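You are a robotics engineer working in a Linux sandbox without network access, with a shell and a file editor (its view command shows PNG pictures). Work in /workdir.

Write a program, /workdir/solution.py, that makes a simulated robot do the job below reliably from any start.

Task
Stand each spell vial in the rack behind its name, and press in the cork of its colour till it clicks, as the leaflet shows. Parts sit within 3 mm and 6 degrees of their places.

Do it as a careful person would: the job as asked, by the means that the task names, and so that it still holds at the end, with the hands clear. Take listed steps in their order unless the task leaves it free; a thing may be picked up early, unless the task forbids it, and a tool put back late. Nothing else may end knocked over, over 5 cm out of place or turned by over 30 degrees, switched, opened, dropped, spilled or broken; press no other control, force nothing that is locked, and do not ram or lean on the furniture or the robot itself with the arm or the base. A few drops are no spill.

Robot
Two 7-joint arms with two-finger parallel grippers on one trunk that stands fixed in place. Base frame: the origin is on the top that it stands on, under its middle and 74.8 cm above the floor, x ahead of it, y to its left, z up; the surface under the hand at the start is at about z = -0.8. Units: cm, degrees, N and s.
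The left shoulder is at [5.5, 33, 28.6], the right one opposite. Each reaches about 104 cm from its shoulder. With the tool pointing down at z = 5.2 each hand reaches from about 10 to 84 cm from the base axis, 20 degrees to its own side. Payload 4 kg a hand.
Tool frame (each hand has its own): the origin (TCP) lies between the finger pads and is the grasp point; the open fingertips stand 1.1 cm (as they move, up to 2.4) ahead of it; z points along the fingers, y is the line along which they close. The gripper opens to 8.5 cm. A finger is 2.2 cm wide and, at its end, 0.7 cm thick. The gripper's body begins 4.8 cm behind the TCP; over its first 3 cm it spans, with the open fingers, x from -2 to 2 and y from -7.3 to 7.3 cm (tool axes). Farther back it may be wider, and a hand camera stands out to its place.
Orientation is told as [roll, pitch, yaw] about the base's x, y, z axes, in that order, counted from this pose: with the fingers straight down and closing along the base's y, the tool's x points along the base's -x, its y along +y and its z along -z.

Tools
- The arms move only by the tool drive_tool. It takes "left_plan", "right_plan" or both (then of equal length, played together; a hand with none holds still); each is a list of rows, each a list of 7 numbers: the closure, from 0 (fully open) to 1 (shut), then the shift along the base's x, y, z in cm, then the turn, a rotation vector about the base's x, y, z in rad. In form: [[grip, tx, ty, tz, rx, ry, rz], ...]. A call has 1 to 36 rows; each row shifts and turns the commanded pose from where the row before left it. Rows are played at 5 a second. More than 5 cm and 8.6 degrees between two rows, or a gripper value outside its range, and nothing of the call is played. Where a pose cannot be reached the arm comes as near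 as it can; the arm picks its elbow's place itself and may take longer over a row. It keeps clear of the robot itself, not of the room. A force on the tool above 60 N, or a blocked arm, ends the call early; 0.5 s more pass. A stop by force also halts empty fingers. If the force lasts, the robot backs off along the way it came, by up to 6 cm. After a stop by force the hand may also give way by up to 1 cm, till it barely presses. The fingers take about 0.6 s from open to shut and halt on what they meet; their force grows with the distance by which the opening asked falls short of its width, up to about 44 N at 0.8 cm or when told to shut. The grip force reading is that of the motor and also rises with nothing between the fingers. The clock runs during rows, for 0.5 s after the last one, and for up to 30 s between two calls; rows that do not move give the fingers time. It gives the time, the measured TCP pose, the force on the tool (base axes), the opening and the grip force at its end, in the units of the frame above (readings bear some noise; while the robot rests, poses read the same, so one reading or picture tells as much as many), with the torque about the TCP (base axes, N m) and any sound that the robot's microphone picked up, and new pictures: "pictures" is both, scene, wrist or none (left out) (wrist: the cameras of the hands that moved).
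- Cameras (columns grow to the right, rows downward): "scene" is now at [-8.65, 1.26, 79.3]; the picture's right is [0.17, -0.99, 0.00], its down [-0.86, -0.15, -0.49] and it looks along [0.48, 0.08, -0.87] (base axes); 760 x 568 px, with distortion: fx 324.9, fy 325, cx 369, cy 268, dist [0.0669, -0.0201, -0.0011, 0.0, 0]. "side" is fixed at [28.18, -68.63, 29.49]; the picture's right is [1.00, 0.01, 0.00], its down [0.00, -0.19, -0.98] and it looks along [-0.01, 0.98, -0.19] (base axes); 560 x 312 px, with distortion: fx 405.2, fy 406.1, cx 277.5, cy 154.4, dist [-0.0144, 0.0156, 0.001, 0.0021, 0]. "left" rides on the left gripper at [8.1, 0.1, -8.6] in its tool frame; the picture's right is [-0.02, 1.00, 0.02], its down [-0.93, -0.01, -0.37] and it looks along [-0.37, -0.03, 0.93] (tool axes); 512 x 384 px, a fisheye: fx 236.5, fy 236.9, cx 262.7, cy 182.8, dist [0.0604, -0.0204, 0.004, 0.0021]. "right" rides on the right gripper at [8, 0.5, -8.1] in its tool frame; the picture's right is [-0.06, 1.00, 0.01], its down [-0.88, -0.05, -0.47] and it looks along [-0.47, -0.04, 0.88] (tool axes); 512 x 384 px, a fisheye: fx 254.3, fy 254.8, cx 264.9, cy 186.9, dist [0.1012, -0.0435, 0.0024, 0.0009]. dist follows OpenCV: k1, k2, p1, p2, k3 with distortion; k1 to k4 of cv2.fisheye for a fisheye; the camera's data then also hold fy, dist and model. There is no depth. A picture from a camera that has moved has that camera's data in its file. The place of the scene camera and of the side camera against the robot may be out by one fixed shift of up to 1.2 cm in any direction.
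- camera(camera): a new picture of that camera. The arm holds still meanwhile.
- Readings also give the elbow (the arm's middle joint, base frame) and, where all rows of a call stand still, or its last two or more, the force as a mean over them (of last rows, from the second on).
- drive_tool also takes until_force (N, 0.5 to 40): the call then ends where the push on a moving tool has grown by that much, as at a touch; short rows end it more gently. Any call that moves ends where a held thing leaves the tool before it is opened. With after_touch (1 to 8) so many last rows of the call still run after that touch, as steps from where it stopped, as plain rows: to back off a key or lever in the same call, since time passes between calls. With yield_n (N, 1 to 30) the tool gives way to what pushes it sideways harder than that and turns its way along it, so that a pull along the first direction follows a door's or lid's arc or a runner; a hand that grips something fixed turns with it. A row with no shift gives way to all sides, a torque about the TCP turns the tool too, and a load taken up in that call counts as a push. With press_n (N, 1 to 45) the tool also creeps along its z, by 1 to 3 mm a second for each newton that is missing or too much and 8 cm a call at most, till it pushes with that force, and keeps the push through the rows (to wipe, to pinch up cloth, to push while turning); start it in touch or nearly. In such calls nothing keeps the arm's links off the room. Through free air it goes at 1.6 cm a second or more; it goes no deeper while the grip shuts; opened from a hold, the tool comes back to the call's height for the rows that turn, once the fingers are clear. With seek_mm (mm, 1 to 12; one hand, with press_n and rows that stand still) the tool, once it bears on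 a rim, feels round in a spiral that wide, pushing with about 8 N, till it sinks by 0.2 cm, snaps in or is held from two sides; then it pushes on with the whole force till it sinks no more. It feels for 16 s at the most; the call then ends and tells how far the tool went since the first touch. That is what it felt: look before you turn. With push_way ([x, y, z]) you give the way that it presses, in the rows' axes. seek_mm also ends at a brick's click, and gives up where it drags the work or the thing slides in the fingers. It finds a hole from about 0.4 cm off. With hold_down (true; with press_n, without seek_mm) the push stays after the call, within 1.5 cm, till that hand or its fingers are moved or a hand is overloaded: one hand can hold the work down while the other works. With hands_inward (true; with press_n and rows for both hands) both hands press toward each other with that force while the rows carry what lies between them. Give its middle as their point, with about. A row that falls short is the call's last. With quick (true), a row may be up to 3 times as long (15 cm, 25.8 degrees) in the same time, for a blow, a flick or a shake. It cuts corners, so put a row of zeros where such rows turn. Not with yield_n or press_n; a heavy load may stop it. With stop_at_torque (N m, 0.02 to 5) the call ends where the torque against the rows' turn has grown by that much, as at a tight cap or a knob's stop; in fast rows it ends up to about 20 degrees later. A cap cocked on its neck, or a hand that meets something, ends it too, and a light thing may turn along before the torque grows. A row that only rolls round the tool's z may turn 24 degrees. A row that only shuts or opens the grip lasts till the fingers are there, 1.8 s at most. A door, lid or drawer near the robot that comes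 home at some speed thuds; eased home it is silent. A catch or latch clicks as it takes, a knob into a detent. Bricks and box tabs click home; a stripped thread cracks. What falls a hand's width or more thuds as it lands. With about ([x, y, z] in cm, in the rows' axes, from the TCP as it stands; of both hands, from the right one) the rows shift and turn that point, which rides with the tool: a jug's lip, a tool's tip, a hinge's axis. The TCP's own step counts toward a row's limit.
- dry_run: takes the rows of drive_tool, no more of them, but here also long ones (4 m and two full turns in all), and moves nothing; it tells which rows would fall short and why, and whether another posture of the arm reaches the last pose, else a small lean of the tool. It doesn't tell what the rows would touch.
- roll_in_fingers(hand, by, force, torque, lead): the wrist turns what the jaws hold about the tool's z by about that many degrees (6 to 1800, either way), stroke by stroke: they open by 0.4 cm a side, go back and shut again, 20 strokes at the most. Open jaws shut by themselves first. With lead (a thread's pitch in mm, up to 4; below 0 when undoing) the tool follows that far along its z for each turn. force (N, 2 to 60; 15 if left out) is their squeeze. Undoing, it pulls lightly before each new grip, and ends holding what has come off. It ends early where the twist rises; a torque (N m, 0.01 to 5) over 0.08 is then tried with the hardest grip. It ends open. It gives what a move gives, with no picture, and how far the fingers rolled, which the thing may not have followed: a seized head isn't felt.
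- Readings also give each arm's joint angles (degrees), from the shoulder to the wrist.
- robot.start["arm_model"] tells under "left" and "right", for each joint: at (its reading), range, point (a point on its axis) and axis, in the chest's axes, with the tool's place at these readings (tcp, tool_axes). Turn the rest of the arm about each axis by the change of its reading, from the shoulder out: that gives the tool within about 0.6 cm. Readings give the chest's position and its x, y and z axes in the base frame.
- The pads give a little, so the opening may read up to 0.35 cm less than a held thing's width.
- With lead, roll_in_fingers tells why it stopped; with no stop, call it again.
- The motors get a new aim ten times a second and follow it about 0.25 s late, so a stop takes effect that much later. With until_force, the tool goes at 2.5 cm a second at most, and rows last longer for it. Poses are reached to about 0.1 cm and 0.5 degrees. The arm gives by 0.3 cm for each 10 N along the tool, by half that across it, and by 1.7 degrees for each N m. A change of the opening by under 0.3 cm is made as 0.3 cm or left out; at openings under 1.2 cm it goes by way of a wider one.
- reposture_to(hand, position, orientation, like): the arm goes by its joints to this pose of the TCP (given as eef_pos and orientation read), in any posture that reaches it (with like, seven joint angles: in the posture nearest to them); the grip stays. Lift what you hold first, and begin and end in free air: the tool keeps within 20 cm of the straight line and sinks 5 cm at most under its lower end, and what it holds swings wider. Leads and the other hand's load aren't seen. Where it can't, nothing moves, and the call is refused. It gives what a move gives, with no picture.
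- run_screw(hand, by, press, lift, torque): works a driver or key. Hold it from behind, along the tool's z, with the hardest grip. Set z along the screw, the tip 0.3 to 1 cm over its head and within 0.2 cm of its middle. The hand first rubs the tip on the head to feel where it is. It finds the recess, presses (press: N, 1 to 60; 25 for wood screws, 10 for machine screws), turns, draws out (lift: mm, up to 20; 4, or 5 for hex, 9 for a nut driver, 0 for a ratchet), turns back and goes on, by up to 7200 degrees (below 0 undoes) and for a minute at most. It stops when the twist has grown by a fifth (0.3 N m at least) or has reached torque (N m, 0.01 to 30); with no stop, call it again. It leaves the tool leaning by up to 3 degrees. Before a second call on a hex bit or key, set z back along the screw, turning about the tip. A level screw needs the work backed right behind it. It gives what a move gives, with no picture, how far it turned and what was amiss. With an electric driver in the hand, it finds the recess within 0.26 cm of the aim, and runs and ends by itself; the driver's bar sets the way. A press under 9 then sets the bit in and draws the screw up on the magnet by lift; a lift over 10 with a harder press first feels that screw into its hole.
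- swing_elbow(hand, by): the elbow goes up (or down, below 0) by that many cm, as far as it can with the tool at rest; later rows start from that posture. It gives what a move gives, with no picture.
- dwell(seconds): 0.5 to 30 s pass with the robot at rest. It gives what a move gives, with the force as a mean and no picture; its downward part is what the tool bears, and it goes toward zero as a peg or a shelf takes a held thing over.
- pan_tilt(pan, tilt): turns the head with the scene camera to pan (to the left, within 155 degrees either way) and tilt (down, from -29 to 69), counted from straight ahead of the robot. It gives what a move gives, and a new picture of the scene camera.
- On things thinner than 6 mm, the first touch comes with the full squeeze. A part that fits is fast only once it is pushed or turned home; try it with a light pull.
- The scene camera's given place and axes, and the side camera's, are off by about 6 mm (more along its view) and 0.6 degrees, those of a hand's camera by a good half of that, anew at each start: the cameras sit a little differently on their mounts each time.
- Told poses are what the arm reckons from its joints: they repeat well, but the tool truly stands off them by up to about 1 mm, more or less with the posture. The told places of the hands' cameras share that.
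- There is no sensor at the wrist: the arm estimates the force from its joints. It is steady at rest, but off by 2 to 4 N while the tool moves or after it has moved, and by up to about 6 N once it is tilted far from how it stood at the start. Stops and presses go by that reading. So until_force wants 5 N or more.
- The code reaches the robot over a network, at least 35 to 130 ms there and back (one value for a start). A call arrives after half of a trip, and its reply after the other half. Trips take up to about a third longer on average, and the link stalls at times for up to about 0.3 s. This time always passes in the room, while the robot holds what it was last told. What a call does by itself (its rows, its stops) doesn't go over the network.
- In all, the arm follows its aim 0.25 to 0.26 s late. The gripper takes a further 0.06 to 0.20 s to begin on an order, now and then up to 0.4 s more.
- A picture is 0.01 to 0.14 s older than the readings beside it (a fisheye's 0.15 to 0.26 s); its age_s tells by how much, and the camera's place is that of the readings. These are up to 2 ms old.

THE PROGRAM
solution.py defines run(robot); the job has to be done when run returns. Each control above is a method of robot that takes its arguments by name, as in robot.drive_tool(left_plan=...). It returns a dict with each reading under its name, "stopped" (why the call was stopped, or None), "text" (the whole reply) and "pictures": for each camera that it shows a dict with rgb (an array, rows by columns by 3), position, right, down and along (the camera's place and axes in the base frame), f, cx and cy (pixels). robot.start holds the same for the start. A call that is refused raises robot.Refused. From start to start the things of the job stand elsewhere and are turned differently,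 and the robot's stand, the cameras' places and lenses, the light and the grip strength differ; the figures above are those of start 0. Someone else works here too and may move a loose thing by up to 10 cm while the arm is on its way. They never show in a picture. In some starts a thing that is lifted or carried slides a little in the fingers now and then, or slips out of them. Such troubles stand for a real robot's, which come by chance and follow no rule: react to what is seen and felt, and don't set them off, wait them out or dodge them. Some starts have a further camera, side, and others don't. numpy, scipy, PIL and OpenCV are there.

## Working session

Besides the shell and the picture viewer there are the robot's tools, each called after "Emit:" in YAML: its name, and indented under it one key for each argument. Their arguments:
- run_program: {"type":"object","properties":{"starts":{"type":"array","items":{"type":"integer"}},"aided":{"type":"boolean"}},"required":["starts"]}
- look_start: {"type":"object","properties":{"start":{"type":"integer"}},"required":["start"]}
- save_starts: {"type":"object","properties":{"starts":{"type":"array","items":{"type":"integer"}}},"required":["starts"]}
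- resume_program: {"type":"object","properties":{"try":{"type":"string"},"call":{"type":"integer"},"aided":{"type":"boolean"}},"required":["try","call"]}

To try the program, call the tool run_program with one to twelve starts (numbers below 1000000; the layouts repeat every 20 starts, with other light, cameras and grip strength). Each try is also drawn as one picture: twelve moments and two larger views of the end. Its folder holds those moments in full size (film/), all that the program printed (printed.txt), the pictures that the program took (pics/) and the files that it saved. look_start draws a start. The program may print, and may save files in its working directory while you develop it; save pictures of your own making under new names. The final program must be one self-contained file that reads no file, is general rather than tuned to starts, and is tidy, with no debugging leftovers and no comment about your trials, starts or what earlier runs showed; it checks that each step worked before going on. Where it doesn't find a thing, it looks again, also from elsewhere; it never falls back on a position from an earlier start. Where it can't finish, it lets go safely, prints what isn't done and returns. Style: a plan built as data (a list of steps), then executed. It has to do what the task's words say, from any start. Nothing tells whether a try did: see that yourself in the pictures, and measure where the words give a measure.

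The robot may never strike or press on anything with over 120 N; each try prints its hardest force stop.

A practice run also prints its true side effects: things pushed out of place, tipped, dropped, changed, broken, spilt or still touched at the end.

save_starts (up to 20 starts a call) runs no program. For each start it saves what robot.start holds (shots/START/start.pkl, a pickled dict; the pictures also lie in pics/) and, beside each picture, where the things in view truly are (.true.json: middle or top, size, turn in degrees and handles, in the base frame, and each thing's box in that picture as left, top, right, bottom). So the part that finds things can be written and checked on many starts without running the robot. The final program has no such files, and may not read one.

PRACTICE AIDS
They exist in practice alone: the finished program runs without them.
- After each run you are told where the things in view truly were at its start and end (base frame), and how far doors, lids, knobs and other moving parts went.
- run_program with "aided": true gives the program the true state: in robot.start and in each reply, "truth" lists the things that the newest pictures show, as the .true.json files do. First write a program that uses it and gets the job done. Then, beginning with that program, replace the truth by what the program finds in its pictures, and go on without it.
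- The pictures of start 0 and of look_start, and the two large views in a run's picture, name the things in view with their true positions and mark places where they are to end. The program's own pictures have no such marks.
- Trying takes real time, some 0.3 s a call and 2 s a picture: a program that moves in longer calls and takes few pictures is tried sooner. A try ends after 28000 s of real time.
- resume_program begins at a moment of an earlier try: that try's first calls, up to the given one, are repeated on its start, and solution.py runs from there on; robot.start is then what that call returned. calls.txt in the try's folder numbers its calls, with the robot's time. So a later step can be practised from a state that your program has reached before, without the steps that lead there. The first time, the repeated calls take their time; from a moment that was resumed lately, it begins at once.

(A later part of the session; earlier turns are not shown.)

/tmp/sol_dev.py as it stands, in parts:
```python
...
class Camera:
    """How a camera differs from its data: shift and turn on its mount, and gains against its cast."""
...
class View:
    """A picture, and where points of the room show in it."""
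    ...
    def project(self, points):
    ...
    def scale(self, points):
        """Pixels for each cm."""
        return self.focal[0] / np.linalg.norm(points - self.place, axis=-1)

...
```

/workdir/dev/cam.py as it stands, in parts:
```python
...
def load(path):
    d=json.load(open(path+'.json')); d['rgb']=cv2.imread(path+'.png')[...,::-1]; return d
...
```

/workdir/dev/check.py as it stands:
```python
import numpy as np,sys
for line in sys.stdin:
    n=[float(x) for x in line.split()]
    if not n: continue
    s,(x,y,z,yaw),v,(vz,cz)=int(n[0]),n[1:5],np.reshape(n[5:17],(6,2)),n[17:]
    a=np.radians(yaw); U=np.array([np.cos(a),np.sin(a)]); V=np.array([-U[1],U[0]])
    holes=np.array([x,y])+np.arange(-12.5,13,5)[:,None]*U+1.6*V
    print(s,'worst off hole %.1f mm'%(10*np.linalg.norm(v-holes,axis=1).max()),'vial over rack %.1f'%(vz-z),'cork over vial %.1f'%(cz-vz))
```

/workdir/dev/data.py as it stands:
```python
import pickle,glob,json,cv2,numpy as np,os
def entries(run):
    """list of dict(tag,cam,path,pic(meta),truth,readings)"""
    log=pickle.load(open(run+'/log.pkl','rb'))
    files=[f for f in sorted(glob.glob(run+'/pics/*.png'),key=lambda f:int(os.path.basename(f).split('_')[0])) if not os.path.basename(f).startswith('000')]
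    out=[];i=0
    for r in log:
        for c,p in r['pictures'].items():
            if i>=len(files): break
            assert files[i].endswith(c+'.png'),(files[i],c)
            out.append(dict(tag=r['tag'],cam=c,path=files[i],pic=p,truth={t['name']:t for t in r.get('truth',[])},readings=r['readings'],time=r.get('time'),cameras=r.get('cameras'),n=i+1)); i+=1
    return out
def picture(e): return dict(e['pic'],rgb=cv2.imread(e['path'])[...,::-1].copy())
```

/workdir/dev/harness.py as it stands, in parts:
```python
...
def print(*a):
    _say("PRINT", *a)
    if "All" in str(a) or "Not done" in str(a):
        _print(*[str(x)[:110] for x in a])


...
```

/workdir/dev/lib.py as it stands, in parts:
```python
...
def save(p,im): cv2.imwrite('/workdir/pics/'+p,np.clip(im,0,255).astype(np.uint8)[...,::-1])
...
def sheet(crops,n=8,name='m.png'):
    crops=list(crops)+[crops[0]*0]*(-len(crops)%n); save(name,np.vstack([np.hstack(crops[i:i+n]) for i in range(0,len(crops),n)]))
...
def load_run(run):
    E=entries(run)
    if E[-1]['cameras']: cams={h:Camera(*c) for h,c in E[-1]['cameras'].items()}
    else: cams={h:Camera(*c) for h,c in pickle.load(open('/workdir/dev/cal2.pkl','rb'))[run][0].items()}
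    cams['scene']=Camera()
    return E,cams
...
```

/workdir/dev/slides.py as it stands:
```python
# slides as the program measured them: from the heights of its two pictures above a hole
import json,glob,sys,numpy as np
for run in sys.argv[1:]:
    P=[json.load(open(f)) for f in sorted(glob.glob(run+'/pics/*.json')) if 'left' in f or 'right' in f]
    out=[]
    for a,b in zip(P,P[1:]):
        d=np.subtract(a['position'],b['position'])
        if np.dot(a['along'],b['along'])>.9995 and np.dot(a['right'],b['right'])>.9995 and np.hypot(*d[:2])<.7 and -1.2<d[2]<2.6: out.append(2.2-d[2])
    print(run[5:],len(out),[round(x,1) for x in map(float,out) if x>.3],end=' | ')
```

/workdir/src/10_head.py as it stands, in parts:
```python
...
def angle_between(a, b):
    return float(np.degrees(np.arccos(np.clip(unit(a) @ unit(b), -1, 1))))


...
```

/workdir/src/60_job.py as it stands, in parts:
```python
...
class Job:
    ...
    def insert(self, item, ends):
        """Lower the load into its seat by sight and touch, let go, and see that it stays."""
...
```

View /workdir/runs/045_start3225/film.png

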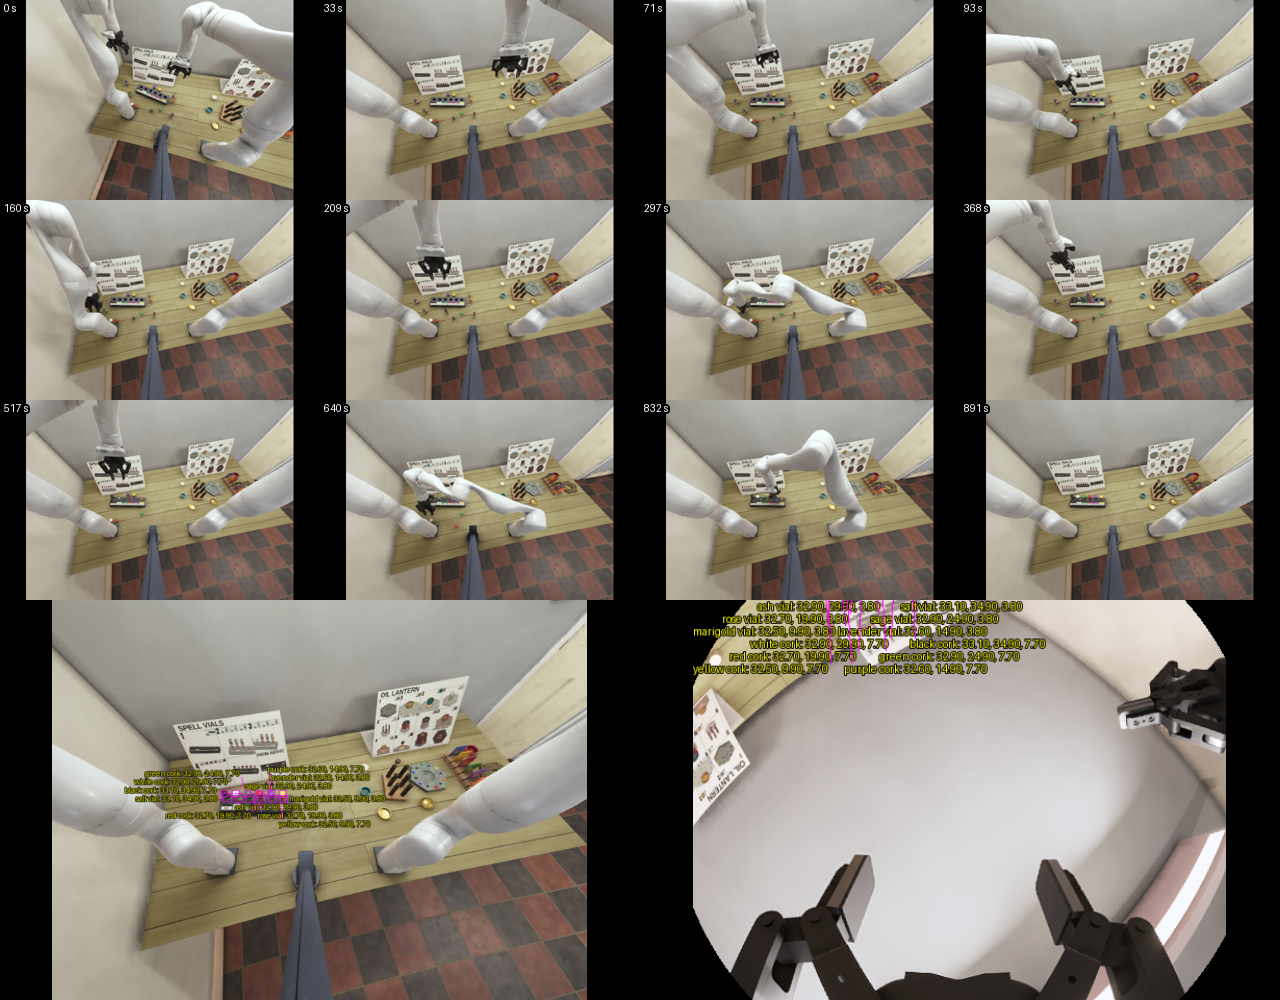

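Emit:
run_program:
  starts: [71210,129931,204452,388873,441194,526615,607736,733357,860078,912399,955505,3285]

```text
start 71210: the program ran to its end; ended at 638 s after 339 calls; force stops 0; side effects: none; picture: runs/046_start71210/film.png
truly, at the start (base frame, cm): salt vial middle [22.4, 33.9, 3.4], turned -174.0 degrees; ash vial middle [40.5, -9.2, 3.4], turned -102.0 degrees; sage vial middle [30.6, 33.9, 3.4], turned -86.0 degrees; rose vial middle [34.9, -14.3, 3.4], turned -94.0 degrees; lavender vial middle [40.0, 36.9, 3.4], turned -36.0 degrees; marigold vial middle [32.6, -8.9, 3.4], turned -5.0 degrees; black cork middle [26.0, 12.4, 0.9], turned -75.0 degrees; white cork middle [17.3, 17.5, 0.9], turned -92.0 degrees; green cork middle [29.9, -0.8, 0.9], turned -98.0 degrees; red cork middle [27.3, 27.7, 0.9], turned -53.0 degrees; purple cork middle [44.7, 18.9, 0.9], turned -94.0 degrees; yellow cork middle [44.5, 13.6, 0.9], turned -91.0 degrees; vial rack middle [36.0, 15.4, 1.5], turned -84.0 degrees; leaflet middle [62.5, 8.0, 12.9], turned -81.0 degrees; votive candle middle [47.7, -33.0, 1.4], turned -140.0 degrees; drip dish middle [33.0, -33.7, 0.5], turned -95.0 degrees
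truly, at the end (base frame, cm): salt vial middle [36.3, 28.0, 4.4], turned 58.0 degrees; ash vial middle [36.8, 23.0, 4.4], turned -162.0 degrees; sage vial middle [37.3, 18.1, 4.4], turned -62.0 degrees; rose vial middle [37.8, 13.1, 4.4], turned -130.0 degrees; lavender vial middle [38.4, 8.1, 4.4], turned 15.0 degrees; marigold vial middle [38.9, 3.1, 4.4], turned -65.0 degrees; black cork middle [36.3, 28.0, 8.3], turned -130.0 degrees; white cork middle [36.8, 23.0, 8.3], turned -149.0 degrees; green cork middle [37.3, 18.1, 8.3], turned -149.0 degrees; red cork middle [37.8, 13.1, 8.3], turned -111.0 degrees; purple cork middle [38.4, 8.1, 8.3], turned -83.0 degrees; yellow cork middle [38.9, 3.1, 8.3], turned -47.0 degrees
All vials stand corked in the rack.

start 129931: the program ran to its end; ended at 852 s after 522 calls; force stops 0; side effects: none; picture: runs/046_start129931/film.png
truly, at the start (base frame, cm): salt vial middle [26.1, 41.9, 3.6], turned 177.0 degrees; ash vial middle [40.7, -1.4, 3.6], turned -83.0 degrees; sage vial middle [32.0, 41.3, 3.6], turned 144.0 degrees; rose vial middle [14.7, 0.5, 3.6], turned -118.0 degrees; lavender vial middle [44.3, 41.7, 3.6], turned 117.0 degrees; marigold vial middle [47.6, -3.4, 3.6], turned -102.0 degrees; black cork middle [17.1, 18.6, 1.0], turned -55.0 degrees; white cork middle [21.9, 20.1, 1.0], turned -113.0 degrees; green cork middle [19.8, 11.5, 1.0], turned -130.0 degrees; red cork middle [25.6, 26.2, 1.0], turned -128.0 degrees; purple cork middle [41.1, 35.8, 1.0], turned 1.0 degrees; yellow cork middle [43.3, 4.4, 1.0], turned -101.0 degrees; vial rack middle [33.9, 16.6, 1.6], turned -95.0 degrees; leaflet middle [61.6, 23.5, 13.1], turned -92.0 degrees
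truly, at the end (base frame, cm): salt vial middle [36.7, 29.0, 4.6], turned -123.0 degrees; ash vial middle [36.2, 24.0, 4.6], turned -15.0 degrees; sage vial middle [35.8, 19.0, 4.6], turned 102.0 degrees; rose vial middle [35.3, 14.0, 4.6], turned -50.0 degrees; lavender vial middle [34.9, 9.0, 4.6], turned -160.0 degrees; marigold vial middle [34.4, 4.0, 4.6], turned -42.0 degrees; black cork middle [36.7, 29.0, 8.5], turned -95.0 degrees; white cork middle [36.2, 24.0, 8.5], turned -164.0 degrees; green cork middle [35.8, 19.0, 8.5], turned 177.0 degrees; red cork middle [35.3, 14.0, 8.5], turned 177.0 degrees; purple cork middle [34.9, 9.0, 8.5], turned 37.0 degrees; yellow cork middle [34.4, 4.0, 8.5], turned -53.0 degrees
fit: the purple cork is not where it was
All vials stand corked in the rack.

start 204452: the program ran to its end; ended at 691 s after 364 calls; force stops 0; side effects: none; picture: runs/046_start204452/film.png
truly, at the start (base frame, cm): salt vial middle [9.3, 13.9, 3.4], turned 155.0 degrees; ash vial middle [28.3, -16.0, 3.4], turned -91.0 degrees; sage vial middle [24.5, 41.0, 3.4], turned 166.0 degrees; rose vial middle [34.9, -11.6, 3.4], turned -80.0 degrees; lavender vial middle [16.2, 31.9, 3.4], turned -88.0 degrees; marigold vial middle [44.0, -15.4, 3.4], turned -108.0 degrees; black cork middle [16.5, 7.6, 0.8], turned -59.0 degrees; white cork middle [11.7, 25.3, 0.8], turned -87.0 degrees; green cork middle [9.7, 2.4, 0.8], turned -51.0 degrees; red cork middle [10.9, 8.5, 0.8], turned -68.0 degrees; purple cork middle [36.2, 10.4, 0.8], turned -113.0 degrees; yellow cork middle [42.6, 2.5, 0.8], turned -81.0 degrees; leaflet middle [54.2, 10.2, 12.9], turned -76.0 degrees; vial rack middle [28.3, 8.8, 1.4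], turned -77.0 degrees; votive candle middle [49.4, -38.8, 1.4], turned -25.0 degrees; candle cup middle [37.9, -39.9, 0.8], turned -88.0 degrees
truly, at the end (base frame, cm): salt vial middle [27.0, 21.4, 4.4], turned 152.0 degrees; ash vial middle [28.1, 16.6, 4.4], turned -117.0 degrees; sage vial middle [29.3, 11.7, 4.4], turned -165.0 degrees; rose vial middle [30.5, 6.8, 4.4], turned -128.0 degrees; lavender vial middle [31.6, 1.9, 4.4], turned -161.0 degrees; marigold vial middle [32.8, -2.9, 4.4], turned -140.0 degrees; black cork middle [27.0, 21.4, 8.2], turned -126.0 degrees; white cork middle [28.1, 16.6, 8.2], turned 23.0 degrees; green cork middle [29.3, 11.7, 8.2], turned -111.0 degrees; red cork middle [30.5, 6.8, 8.2], turned -114.0 degrees; purple cork middle [31.6, 1.9, 8.2], turned -160.0 degrees; yellow cork middle [32.8, -2.9, 8.2], turned -50.0 degrees
fit: the black cork is not where it was
fit: no arm has a clear way there
All vials stand corked in the rack.

start 388873: the program ran to its end; ended at 637 s after 346 calls; force stops 0; side effects: none; picture: runs/046_start388873/film.png
truly, at the start (base frame, cm): salt vial middle [23.4, 20.4, 3.1], turned -68.0 degrees; ash vial middle [36.9, -34.4, 3.1], turned -130.0 degrees; sage vial middle [22.4, 31.6, 3.1], turned -155.0 degrees; rose vial middle [28.7, -30.1, 3.1], turned -75.0 degrees; lavender vial middle [34.8, 19.9, 3.1], turned -98.0 degrees; marigold vial middle [22.2, -26.2, 3.1], turned 83.0 degrees; black cork middle [21.0, -6.1, 0.5], turned -94.0 degrees; white cork middle [25.0, 1.4, 0.5], turned -1.0 degrees; green cork middle [21.6, -15.4, 0.5], turned -92.0 degrees; red cork middle [23.3, 9.6, 0.5], turned -130.0 degrees; purple cork middle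 [42.2, 0.0, 0.5], turned -112.0 degrees; yellow cork middle [40.2, -18.3, 0.5], turned 84.0 degrees; leaflet middle [57.1, -6.9, 12.6], turned -100.0 degrees; vial rack middle [32.2, -3.3, 1.1], turned -102.0 degrees
truly, at the end (base frame, cm): salt vial middle [36.3, 8.5, 4.1], turned -70.0 degrees; ash vial middle [35.3, 3.6, 4.1], turned 127.0 degrees; sage vial middle [34.3, -1.2, 4.1], turned 177.0 degrees; rose vial middle [33.2, -6.1, 4.1], turned -19.0 degrees; lavender vial middle [32.1, -11.0, 4.1], turned -65.0 degrees; marigold vial middle [31.2, -15.9, 4.1], turned 155.0 degrees; black cork middle [36.3, 8.5, 8.0], turned -51.0 degrees; white cork middle [35.3, 3.6, 8.0], turned 45.0 degrees; green cork middle [34.3, -1.2, 8.0], turned -47.0 degrees; red cork middle [33.2, -6.1, 8.0], turned 179.0 degrees; purple cork middle [32.1, -11.0, 8.0], turned -173.0 degrees; yellow cork middle [31.2, -15.9, 8.0], turned 40.0 degrees
All vials stand corked in the rack.

start 441194: the program ran to its end; ended at 658 s after 344 calls; force stops 0; side effects: none; picture: runs/046_start441194/film.png
truly, at the start (base frame, cm): salt vial middle [18.9, 32.6, 3.1], turned -118.0 degrees; ash vial middle [31.6, -14.2, 3.1], turned -18.0 degrees; sage vial middle [30.7, 33.8, 3.1], turned -81.0 degrees; rose vial middle [17.8, -13.9, 3.1], turned -132.0 degrees; lavender vial middle [42.5, 32.8, 3.1], turned -90.0 degrees; marigold vial middle [43.9, -14.7, 3.1], turned -117.0 degrees; black cork middle [20.9, 13.6, 0.6], turned -102.0 degrees; white cork middle [27.2, 26.1, 0.6], turned 114.0 degrees; green cork middle [20.4, -3.4, 0.6], turned 65.0 degrees; red cork middle [27.8, 7.3, 0.6], turned 4.0 degrees; purple cork middle [48.2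, 20.1, 0.6], turned -130.0 degrees; yellow cork middle [46.8, 3.7, 0.6], turned -67.0 degrees; vial rack middle [35.0, 9.5, 1.2], turned -92.0 degrees; leaflet middle [61.6, 13.6, 12.6], turned -91.0 degrees
truly, at the end (base frame, cm): salt vial middle [37.0, 22.0, 4.1], turned 107.0 degrees; ash vial middle [36.9, 17.0, 4.1], turned -78.0 degrees; sage vial middle [36.6, 12.0, 4.1], turned -74.0 degrees; rose vial middle [36.5, 7.0, 4.1], turned -72.0 degrees; lavender vial middle [36.3, 2.0, 4.1], turned 10.0 degrees; marigold vial middle [36.1, -3.0, 4.1], turned -57.0 degrees; black cork middle [37.0, 22.0, 8.0], turned -150.0 degrees; white cork middle [36.9, 17.0, 8.0], turned 66.0 degrees; green cork middle [36.6, 12.0, 8.0], turned 4.0 degrees; red cork middle [36.5, 7.0, 8.0], turned -48.0 degrees; purple cork middle [36.3, 2.0, 8.0], turned 154.0 degrees; yellow cork middle [36.1, -3.0, 8.0], turned -72.0 degrees
All vials stand corked in the rack.

start 526615: the program ran to its end; ended at 698 s after 343 calls; force stops 0; side effects: none; picture: runs/046_start526615/film.png
truly, at the start (base frame, cm): salt vial middle [31.3, 19.1, 3.0], turned 33.0 degrees; ash vial middle [22.0, -36.0, 3.0], turned -71.0 degrees; sage vial middle [28.5, 12.6, 3.0], turned -140.0 degrees; rose vial middle [16.5, -17.6, 3.0], turned -133.0 degrees; lavender vial middle [45.9, 4.9, 3.0], turned -109.0 degrees; marigold vial middle [35.0, -31.8, 3.0], turned -131.0 degrees; black cork middle [17.3, -13.1, 0.5], turned -22.0 degrees; white cork middle [17.7, 4.2, 0.5], turned -114.0 degrees; green cork middle [25.7, -27.0, 0.5], turned -100.0 degrees; red cork middle [23.1, -2.4, 0.5], turned -32.0 degrees; purple cork middle [43.3, -12.9, 0.5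], turned -82.0 degrees; yellow cork middle [43.5, -17.7, 0.5], turned -135.0 degrees; leaflet middle [59.7, -12.3, 12.5], turned -103.0 degrees; vial rack middle [34.9, -7.6, 1.1], turned -98.0 degrees
truly, at the end (base frame, cm): salt vial middle [38.3, 4.5, 4.0], turned 5.0 degrees; ash vial middle [37.6, -0.4, 4.0], turned 92.0 degrees; sage vial middle [36.9, -5.4, 4.0], turned -72.0 degrees; rose vial middle [36.1, -10.3, 4.0], turned -66.0 degrees; lavender vial middle [35.4, -15.2, 4.0], turned -49.0 degrees; marigold vial middle [34.7, -20.2, 4.0], turned -66.0 degrees; black cork middle [38.3, 4.5, 7.9], turned 19.0 degrees; white cork middle [37.6, -0.4, 7.9], turned -158.0 degrees; green cork middle [36.9, -5.4, 7.9], turned -49.0 degrees; red cork middle [36.1, -10.3, 7.9], turned 28.0 degrees; purple cork middle [35.4, -15.2, 7.9], turned -94.0 degrees; yellow cork middle [34.7, -20.2, 7.9], turned -103.0 degrees
All vials stand corked in the rack.

start 607736: the program ran to its end; ended at 633 s after 310 calls; force stops 0; side effects: none; picture: runs/046_start607736/film.png
truly, at the start (base frame, cm): salt vial middle [31.8, 27.7, 2.8], turned -87.0 degrees; ash vial middle [40.8, -27.5, 2.8], turned 161.0 degrees; sage vial middle [28.1, 23.8, 2.8], turned -76.0 degrees; rose vial middle [28.1, -18.3, 2.8], turned -124.0 degrees; lavender vial middle [44.1, 18.6, 2.8], turned -49.0 degrees; marigold vial middle [39.7, -15.9, 2.8], turned -86.0 degrees; black cork middle [18.0, -3.2, 0.2], turned -51.0 degrees; white cork middle [19.1, 20.5, 0.2], turned -79.0 degrees; green cork middle [21.4, 2.7, 0.2], turned -93.0 degrees; red cork middle [24.5, 8.9, 0.2], turned -101.0 degrees; purple cork middle [44.2, -3.7, 0.2],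 turned 173.0 degrees; yellow cork middle [43.5, -10.0, 0.2], turned -13.0 degrees; leaflet middle [58.3, 0.7, 12.3], turned -97.0 degrees; vial rack middle [32.4, 2.3, 0.8], turned -96.0 degrees; votive candle middle [37.2, -48.6, 0.8], turned -102.0 degrees; candle cup middle [27.4, -48.0, 0.2], turned -126.0 degrees
truly, at the end (base frame, cm): salt vial middle [35.3, 14.5, 3.8], turned -95.0 degrees; ash vial middle [34.7, 9.6, 3.8], turned 120.0 degrees; sage vial middle [34.3, 4.6, 3.8], turned -127.0 degrees; rose vial middle [33.8, -0.4, 3.8], turned -56.0 degrees; lavender vial middle [33.3, -5.3, 3.8], turned -5.0 degrees; marigold vial middle [32.7, -10.3, 3.8], turned -18.0 degrees; black cork middle [35.3, 14.5, 7.7], turned -28.0 degrees; white cork middle [34.7, 9.6, 7.7], turned -131.0 degrees; green cork middle [34.3, 4.6, 7.7], turned -150.0 degrees; red cork middle [33.8, -0.4, 7.7], turned -157.0 degrees; purple cork middle [33.3, -5.3, 7.7], turned 104.0 degrees; yellow cork middle [32.7, -10.3, 7.7], turned -71.0 degrees
All vials stand corked in the rack.

start 733357: the program ran to its end; ended at 612 s after 323 calls; force stops 0; side effects: none; picture: runs/046_start733357/film.png
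truly, at the start (base frame, cm): salt vial middle [19.2, 27.4, 3.0], turned -97.0 degrees; ash vial middle [38.8, -26.2, 3.0], turned -110.0 degrees; sage vial middle [28.7, 24.9, 3.0], turned 128.0 degrees; rose vial middle [25.6, -23.7, 3.0], turned -52.0 degrees; lavender vial middle [48.6, 25.5, 3.0], turned -88.0 degrees; marigold vial middle [34.5, -16.7, 3.0], turned -150.0 degrees; black cork middle [20.6, -1.7, 0.4], turned -111.0 degrees; white cork middle [19.3, 8.7, 0.4], turned -106.0 degrees; green cork middle [24.9, -4.3, 0.4], turned -43.0 degrees; red cork middle [28.0, 16.5, 0.4], turned 125.0 degrees; purple cork middle [45.8, 15.2, 0.4], turned -102.0 degrees; yellow cork middle [46.2, 3.0, 0.4], turned -114.0 degrees; leaflet middle [60.0, -2.1, 12.5], turned -99.0 degrees; vial rack middle [36.2, 4.1, 1.0], turned -94.0 degrees
truly, at the end (base frame, cm): salt vial middle [38.7, 16.5, 4.0], turned 153.0 degrees; ash vial middle [38.3, 11.5, 4.0], turned -145.0 degrees; sage vial middle [38.0, 6.5, 4.0], turned 67.0 degrees; rose vial middle [37.7, 1.5, 4.0], turned 7.0 degrees; lavender vial middle [37.3, -3.5, 4.0], turned -79.0 degrees; marigold vial middle [36.9, -8.5, 4.0], turned -90.0 degrees; black cork middle [38.7, 16.5, 7.8], turned -53.0 degrees; white cork middle [38.3, 11.5, 7.8], turned -170.0 degrees; green cork middle [38.0, 6.5, 7.8], turned -86.0 degrees; red cork middle [37.7, 1.5, 7.8], turned 65.0 degrees; purple cork middle [37.3, -3.5, 7.8], turned -145.0 degrees; yellow cork middle [36.9, -8.5, 7.8], turned -170.0 degrees
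All vials stand corked in the rack.

start 860078: the program ran to its end; ended at 621 s after 330 calls; force stops 0; side effects: none; picture: runs/046_start860078/film.png
truly, at the start (base frame, cm): salt vial middle [21.2, 20.0, 3.4], turned -123.0 degrees; ash vial middle [42.2, -31.1, 3.4], turned -132.0 degrees; sage vial middle [31.8, 34.4, 3.4], turned -86.0 degrees; rose vial middle [11.9, -10.8, 3.4], turned -107.0 degrees; lavender vial middle [47.9, 16.9, 3.4], turned -128.0 degrees; marigold vial middle [45.6, -23.4, 3.4], turned -61.0 degrees; black cork middle [26.7, 4.4, 0.9], turned -101.0 degrees; white cork middle [15.6, 9.0, 0.9], turned -123.0 degrees; green cork middle [22.2, -10.4, 0.9], turned -95.0 degrees; red cork middle [21.7, 6.4, 0.9], turned 132.0 degrees; purple cork middle [48.4, 10.6, 0.9], turned -103.0 degrees; yellow cork middle [40.8, -13.2, 0.9], turned 143.0 degrees; leaflet middle [62.0, 2.5, 12.9], turned -100.0 degrees; vial rack middle [36.1, 1.7, 1.5], turned -104.0 degrees
truly, at the end (base frame, cm): salt vial middle [40.7, 13.4, 4.4], turned -118.0 degrees; ash vial middle [39.5, 8.6, 4.4], turned -171.0 degrees; sage vial middle [38.3, 3.7, 4.4], turned -83.0 degrees; rose vial middle [37.0, -1.1, 4.4], turned -43.0 degrees; lavender vial middle [35.8, -5.9, 4.4], turned -96.0 degrees; marigold vial middle [34.6, -10.8, 4.4], turned 4.0 degrees; black cork middle [40.7, 13.4, 8.3], turned -48.0 degrees; white cork middle [39.5, 8.6, 8.3], turned -162.0 degrees; green cork middle [38.3, 3.7, 8.3], turned -43.0 degrees; red cork middle [37.0, -1.1, 8.3], turned 88.0 degrees; purple cork middle [35.8, -5.9, 8.3], turned -91.0 degrees; yellow cork middle [34.6, -10.8, 8.3], turned 90.0 degrees
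All vials stand corked in the rack.

start 912399: the program ran to its end; ended at 743 s after 388 calls; force stops 0; side effects: none; picture: runs/046_start912399/film.png
truly, at the start (base frame, cm): salt vial middle [9.7, 19.2, 3.5], turned -128.0 degrees; ash vial middle [38.0, -20.6, 3.5], turned -77.0 degrees; sage vial middle [23.1, 28.4, 3.5], turned -135.0 degrees; rose vial middle [21.7, -14.2, 3.5], turned -32.0 degrees; lavender vial middle [32.5, 35.5, 3.5], turned -88.0 degrees; marigold vial middle [46.7, -9.4, 3.5], turned 142.0 degrees; black cork middle [28.7, -3.3, 0.9], turned -47.0 degrees; white cork middle [18.9, 19.5, 0.9], turned -79.0 degrees; green cork middle [15.4, 0.0, 0.9], turned -99.0 degrees; red cork middle [24.6, 9.6, 0.9], turned -95.0 degrees; purple cork middle [47.3, 17.1, 0.9], turned 123.0 degrees; yellow cork middle [49.1, 6.8, 0.9], turned 64.0 degrees; vial rack middle [36.8, 6.9, 1.5], turned -81.0 degrees; leaflet middle [62.7, 2.0, 13.0], turned -83.0 degrees; votive candle middle [55.7, -39.7, 1.5], turned -40.0 degrees; candle cup middle [44.7, -41.3, 0.9], turned -83.0 degrees
truly, at the end (base frame, cm): salt vial middle [36.5, 19.5, 4.5], turned 179.0 degrees; ash vial middle [37.3, 14.5, 4.5], turned -109.0 degrees; sage vial middle [38.1, 9.6, 4.5], turned 146.0 degrees; rose vial middle [38.8, 4.7, 4.5], turned 32.0 degrees; lavender vial middle [39.6, -0.3, 4.5], turned 44.0 degrees; marigold vial middle [40.4, -5.3, 4.5], turned -154.0 degrees; black cork middle [36.5, 19.5, 8.3], turned 3.0 degrees; white cork middle [37.3, 14.5, 8.3], turned -132.0 degrees; green cork middle [38.1, 9.6, 8.3], turned -178.0 degrees; red cork middle [38.8, 4.7, 8.3], turned -151.0 degrees; purple cork middle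 [39.6, -0.3, 8.3], turned 107.0 degrees; yellow cork middle [40.4, -5.3, 8.3], turned 7.0 degrees
fit: the green cork is not where it was
All vials stand corked in the rack.

start 955505: the program ran to its end; ended at 786 s after 403 calls; force stops 0; side effects: none; picture: runs/046_start955505/film.png
truly, at the start (base frame, cm): salt vial middle [30.8, 23.7, 3.5], turned 72.0 degrees; ash vial middle [17.6, -22.8, 3.5], turned 47.0 degrees; sage vial middle [33.2, 14.6, 3.5], turned 152.0 degrees; rose vial middle [1.3, -12.8, 3.5], turned -108.0 degrees; lavender vial middle [46.7, 14.6, 3.5], turned -141.0 degrees; marigold vial middle [13.0, -20.2, 3.5], turned 86.0 degrees; black cork middle [11.7, 1.5, 0.9], turned -113.0 degrees; white cork middle [23.8, 15.8, 0.9], turned -106.0 degrees; green cork middle [10.1, -6.4, 0.9], turned -126.0 degrees; red cork middle [20.2, 12.7, 0.9], turned -138.0 degrees; purple cork middle [33.9, -9.8, 0.9], turned -156.0 degrees; yellow cork middle [29.2, -13.4, 0.9], turned -141.0 degrees; leaflet middle [47.5, -15.1, 13.0], turned -122.0 degrees; vial rack middle [26.8, -4.9, 1.5], turned -136.0 degrees
truly, at the end (base frame, cm): salt vial middle [37.0, 2.6, 4.5], turned 71.0 degrees; ash vial middle [33.3, -0.8, 4.5], turned 107.0 degrees; sage vial middle [29.7, -4.3, 4.5], turned -123.0 degrees; rose vial middle [26.1, -7.7, 4.5], turned -72.0 degrees; lavender vial middle [22.5, -11.2, 4.5], turned -72.0 degrees; marigold vial middle [18.9, -14.6, 4.5], turned -142.0 degrees; black cork middle [37.0, 2.6, 8.4], turned 176.0 degrees; white cork middle [33.3, -0.8, 8.4], turned 155.0 degrees; green cork middle [29.7, -4.3, 8.4], turned -178.0 degrees; red cork middle [26.1, -7.7, 8.4], turned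 174.0 degrees; purple cork middle [22.5, -11.2, 8.4], turned 140.0 degrees; yellow cork middle [18.9, -14.6, 8.4], turned -89.0 degrees
All vials stand corked in the rack.

start 3285: the program ran to its end; ended at 1225 s after 616 calls; force stops 0; side effects: none; picture: runs/046_start3285/film.png
truly, at the start (base frame, cm): salt vial middle [13.8, 45.5, 2.9], turned 117.0 degrees; ash vial middle [37.4, 3.2, 2.9], turned 92.0 degrees; sage vial middle [22.0, 40.7, 2.9], turned -163.0 degrees; rose vial middle [18.7, -1.2, 2.9], turned -64.0 degrees; lavender vial middle [31.4, 50.3, 2.9], turned -96.0 degrees; marigold vial middle [32.2, 1.8, 2.9], turned 131.0 degrees; black cork middle [16.0, 16.3, 0.4], turned -68.0 degrees; white cork middle [14.5, 34.9, 0.4], turned -61.0 degrees; green cork middle [20.4, 9.5, 0.4], turned -81.0 degrees; red cork middle [14.1, 30.2, 0.4], turned -93.0 degrees; purple cork middle [39.6, 23.9, 0.4], turned -111.0 degrees; yellow cork middle [38.9, 18.0, 0.4], turned -96.0 degrees; leaflet middle [53.1, 29.8, 12.5], turned -77.0 degrees; vial rack middle [31.2, 22.4, 1.0], turned -91.0 degrees
truly, at the end (base frame, cm): salt vial middle [33.1, 34.9, 3.9], turned 54.0 degrees; ash vial middle [33.0, 29.9, 3.9], turned 36.0 degrees; sage vial middle [32.9, 24.9, 3.9], turned -123.0 degrees; rose vial middle [32.7, 20.0, 3.9], turned -123.0 degrees; lavender vial middle [32.7, 14.9, 3.9], turned -41.0 degrees; marigold vial middle [32.5, 9.9, 3.9], turned -168.0 degrees; black cork middle [33.1, 34.9, 7.8], turned -34.0 degrees; white cork middle [33.0, 29.9, 7.8], turned 37.0 degrees; green cork middle [32.9, 24.9, 7.8], turned -135.0 degrees; red cork middle [32.7, 20.0, 7.8], turned -128.0 degrees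; purple cork middle [32.7, 14.9, 7.8], turned -171.0 degrees; yellow cork middle [32.5, 9.9, 7.8], turned -147.0 degrees
fit: the black cork is not where it was
fit: no arm has a clear way there
fit: no arm has a clear way there
fit: no arm has a clear way there
All vials stand corked in the rack.
```

```bash
cd /workdir && python dev/check.py <<'EOF'
71210 36.0 15.4 1.5 -84 36.3 28.0 36.8 23.0 37.3 18.1 37.8 13.1 38.4 8.1 38.9 3.1 4.4 8.3
129931 33.9 16.6 1.6 -95 36.7 29.0 36.2 24.0 35.8 19.0 35.3 14.0 34.9 9.0 34.4 4.0 4.6 8.5
204452 28.3 8.8 1.4 -77 27.0 21.4 28.1 16.6 29.3 11.7 30.5 6.8 31.6 1.9 32.8 -2.9 4.4 8.2
388873 32.2 -3.3 1.1 -102 36.3 8.5 35.3 3.6 34.3 -1.2 33.2 -6.1 32.1 -11.0 31.2 -15.9 4.1 8.0
441194 35.0 9.5 1.2 -92 37.0 22.0 36.9 17.0 36.6 12.0 36.5 7.0 36.3 2.0 36.1 -3.0 4.1 8.0
526615 34.9 -7.6 1.1 -98 38.3 4.5 37.6 -0.4 36.9 -5.4 36.1 -10.3 35.4 -15.2 34.7 -20.2 4.0 7.9
607736 32.4 2.3 0.8 -96 35.3 14.5 34.7 9.6 34.3 4.6 33.8 -0.4 33.3 -5.3 32.7 -10.3 3.8 7.7
733357 36.2 4.1 1.0 -94 38.7 16.5 38.3 11.5 38.0 6.5 37.7 1.5 37.3 -3.5 36.9 -8.5 4.0 7.8
860078 36.1 1.7 1.5 -104 40.7 13.4 39.5 8.6 38.3 3.7 37.0 -1.1 35.8 -5.9 34.6 -10.8 4.4 8.3
912399 36.8 6.9 1.5 -81 36.5 19.5 37.3 14.5 38.1 9.6 38.8 4.7 39.6 -0.3 40.4 -5.3 4.5 8.3
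955505 26.8 -4.9 1.5 -136 37.0 2.6 33.3 -0.8 29.7 -4.3 26.1 -7.7 22.5 -11.2 18.9 -14.6 4.5 8.4
3285 31.2 22.4 1.0 -91 33.1 34.9 33.0 29.9 32.9 24.9 32.7 20.0 32.7 14.9 32.5 9.9 3.9 7.8
EOF
python dev/slides.py runs/046_*; echo
cat > /tmp/m1.py <<'EOF'
import sys; sys.path.insert(0,'/workdir/dev')
from lib import *
rows=[]
for s,p in ((129931,(41.1,35.8,1.5)),(204452,(16.5,7.6,1.3)),(912399,(15.4,0,1.4)),(3285,(16,16.3,.9))):
    F=[f for f in sorted(glob.glob(f'/workdir/runs/046_start{s}/pics/*.json')) if ('left' in f or 'right' in f) and '000_' not in f]
    D=[json.load(open(f)) for f in F]
    k=next(i for i,d in enumerate(D) if np.linalg.norm(np.subtract(d['position'],p))<15.5 and angle_between(np.subtract(p,d['position']),np.array(d['along']))<22)
    row=[]
    for i in (k-1,k,k+1,k+4,k+5):
        im=cv2.imread(F[i][:-4]+'png')[...,::-1].copy(); v=View(dict(D[i],rgb=im),Camera())
        cv2.circle(im,tuple(map(int,v.project(np.array(p)))),int(2*v.scale(np.array(p))),(0,255,255),1)
        cv2.putText(im,f'{s} '+F[i].split('/')[-1][:-5],(60,25),0,.8,(255,255,0),2); row.append(cv2.resize(im,(360,270),interpolation=cv2.INTER_AREA))
    rows.append(np.hstack(row))
save('m1.png',np.vstack(rows))
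EOF
python /tmp/m1.py; head -5 runs/046_start3285/calls.txt
```

```text
71210 worst off hole 0.6 mm vial over rack 2.9 cork over vial 3.9
129931 worst off hole 1.5 mm vial over rack 3.0 cork over vial 3.9
204452 worst off hole 1.8 mm vial over rack 3.0 cork over vial 3.8
388873 worst off hole 1.1 mm vial over rack 3.0 cork over vial 3.9
441194 worst off hole 1.0 mm vial over rack 2.9 cork over vial 3.9
526615 worst off hole 0.9 mm vial over rack 2.9 cork over vial 3.9
607736 worst off hole 1.0 mm vial over rack 3.0 cork over vial 3.9
733357 worst off hole 0.8 mm vial over rack 3.0 cork over vial 3.8
860078 worst off hole 0.7 mm vial over rack 2.9 cork over vial 3.9
912399 worst off hole 1.2 mm vial over rack 3.0 cork over vial 3.8
955505 worst off hole 1.4 mm vial over rack 3.0 cork over vial 3.9
3285 worst off hole 1.4 mm vial over rack 2.9 cork over vial 3.9
046_start129931 13 [2.5, 3.0, 0.9] | 046_start204452 12 [2.7] | 046_start3285 12 [1.8, 2.2] | 046_start388873 12 [] | 046_start441194 12 [] | 046_start526615 12 [] | 046_start607736 12 [] | 046_start71210 12 [] | 046_start733357 12 [] | 046_start860078 12 [2.6] | 046_start912399 12 [] | 046_start955505 12 [] | 
1 2.0 s reposture_to
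2 5.9 s reposture_to
3 20.2 s reposture_to
4 24.1 s reposture_to
5 25.5 s pan_tilt
```

View /workdir/pics/m1.png

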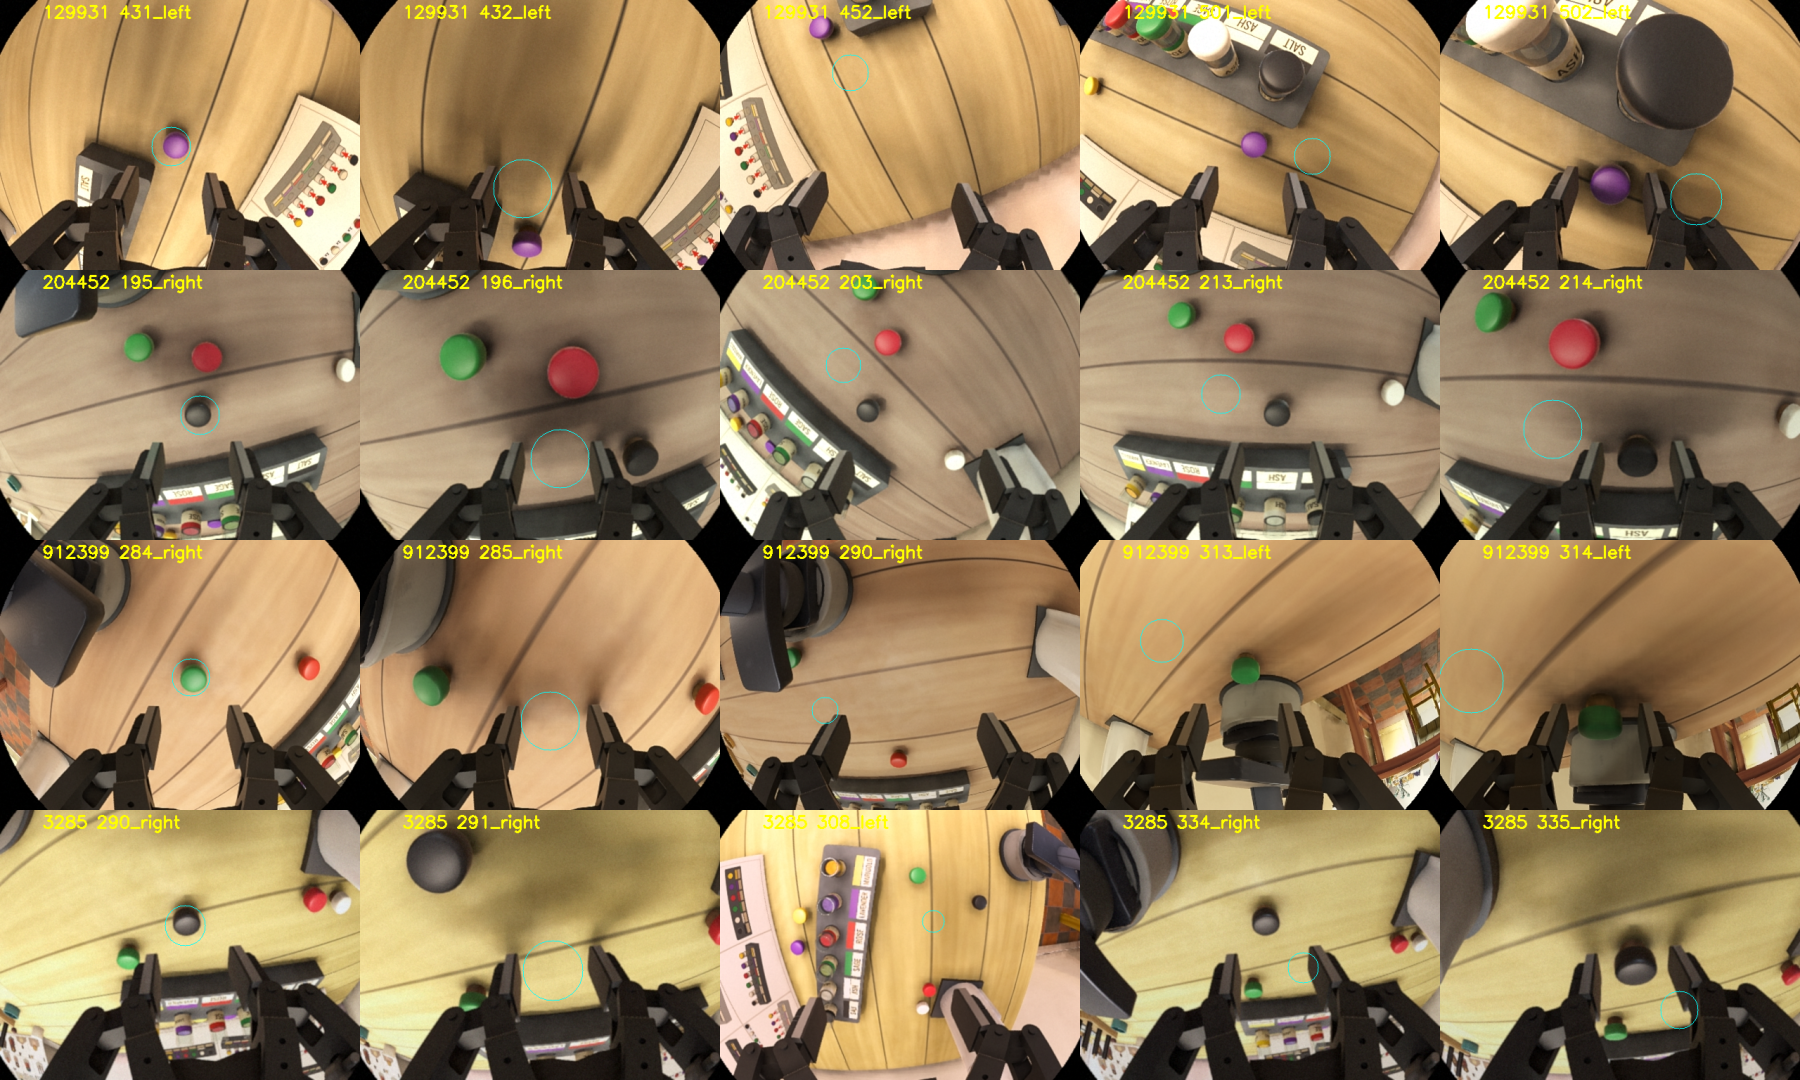

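```bash
cd /workdir && cat > /tmp/m2.py <<'EOF'
import sys; sys.path.insert(0,'/workdir/dev')
from lib import *
T=[]
for s in (129931,204452,3285,860078):
    F=[f for f in sorted(glob.glob(f'/workdir/runs/046_start{s}/pics/*.json')) if ('left' in f or 'right' in f)]
    D=[json.load(open(f)) for f in F]
    for i,(a,b) in enumerate(zip(D,D[1:])):
        d=np.subtract(a['position'],b['position'])
        if np.dot(a['along'],b['along'])>.9995 and np.dot(a['right'],b['right'])>.9995 and np.hypot(*d[:2])<.7 and -1.2<d[2]<1.0:
            for k in (i-1,i,i+2):
                im=cv2.imread(F[k][:-4]+'png')[130:384,150:380,::-1].copy()
                cv2.putText(im,f'{s} '+F[k].split('/')[-1][:3]+' %.1f'%(2.2-d[2]),(5,20),0,.6,(255,255,0),2); T.append(im)
sheet(T,6,'m2.png')
F=[f for f in sorted(glob.glob('/workdir/runs/046_start3285/pics/*.png')) if 345<int(f.split('/')[-1][:3])<560]
T=[]
for f in F:
    im=cv2.resize(cv2.imread(f)[...,::-1],(240,180),interpolation=cv2.INTER_AREA); cv2.putText(im,f.split('/')[-1][:5],(30,18),0,.6,(255,255,0),2); T.append(im)
print(len(T)); sheet(T[:42],7,'m3.png')
EOF
python /tmp/m2.py
```

```text
41
```

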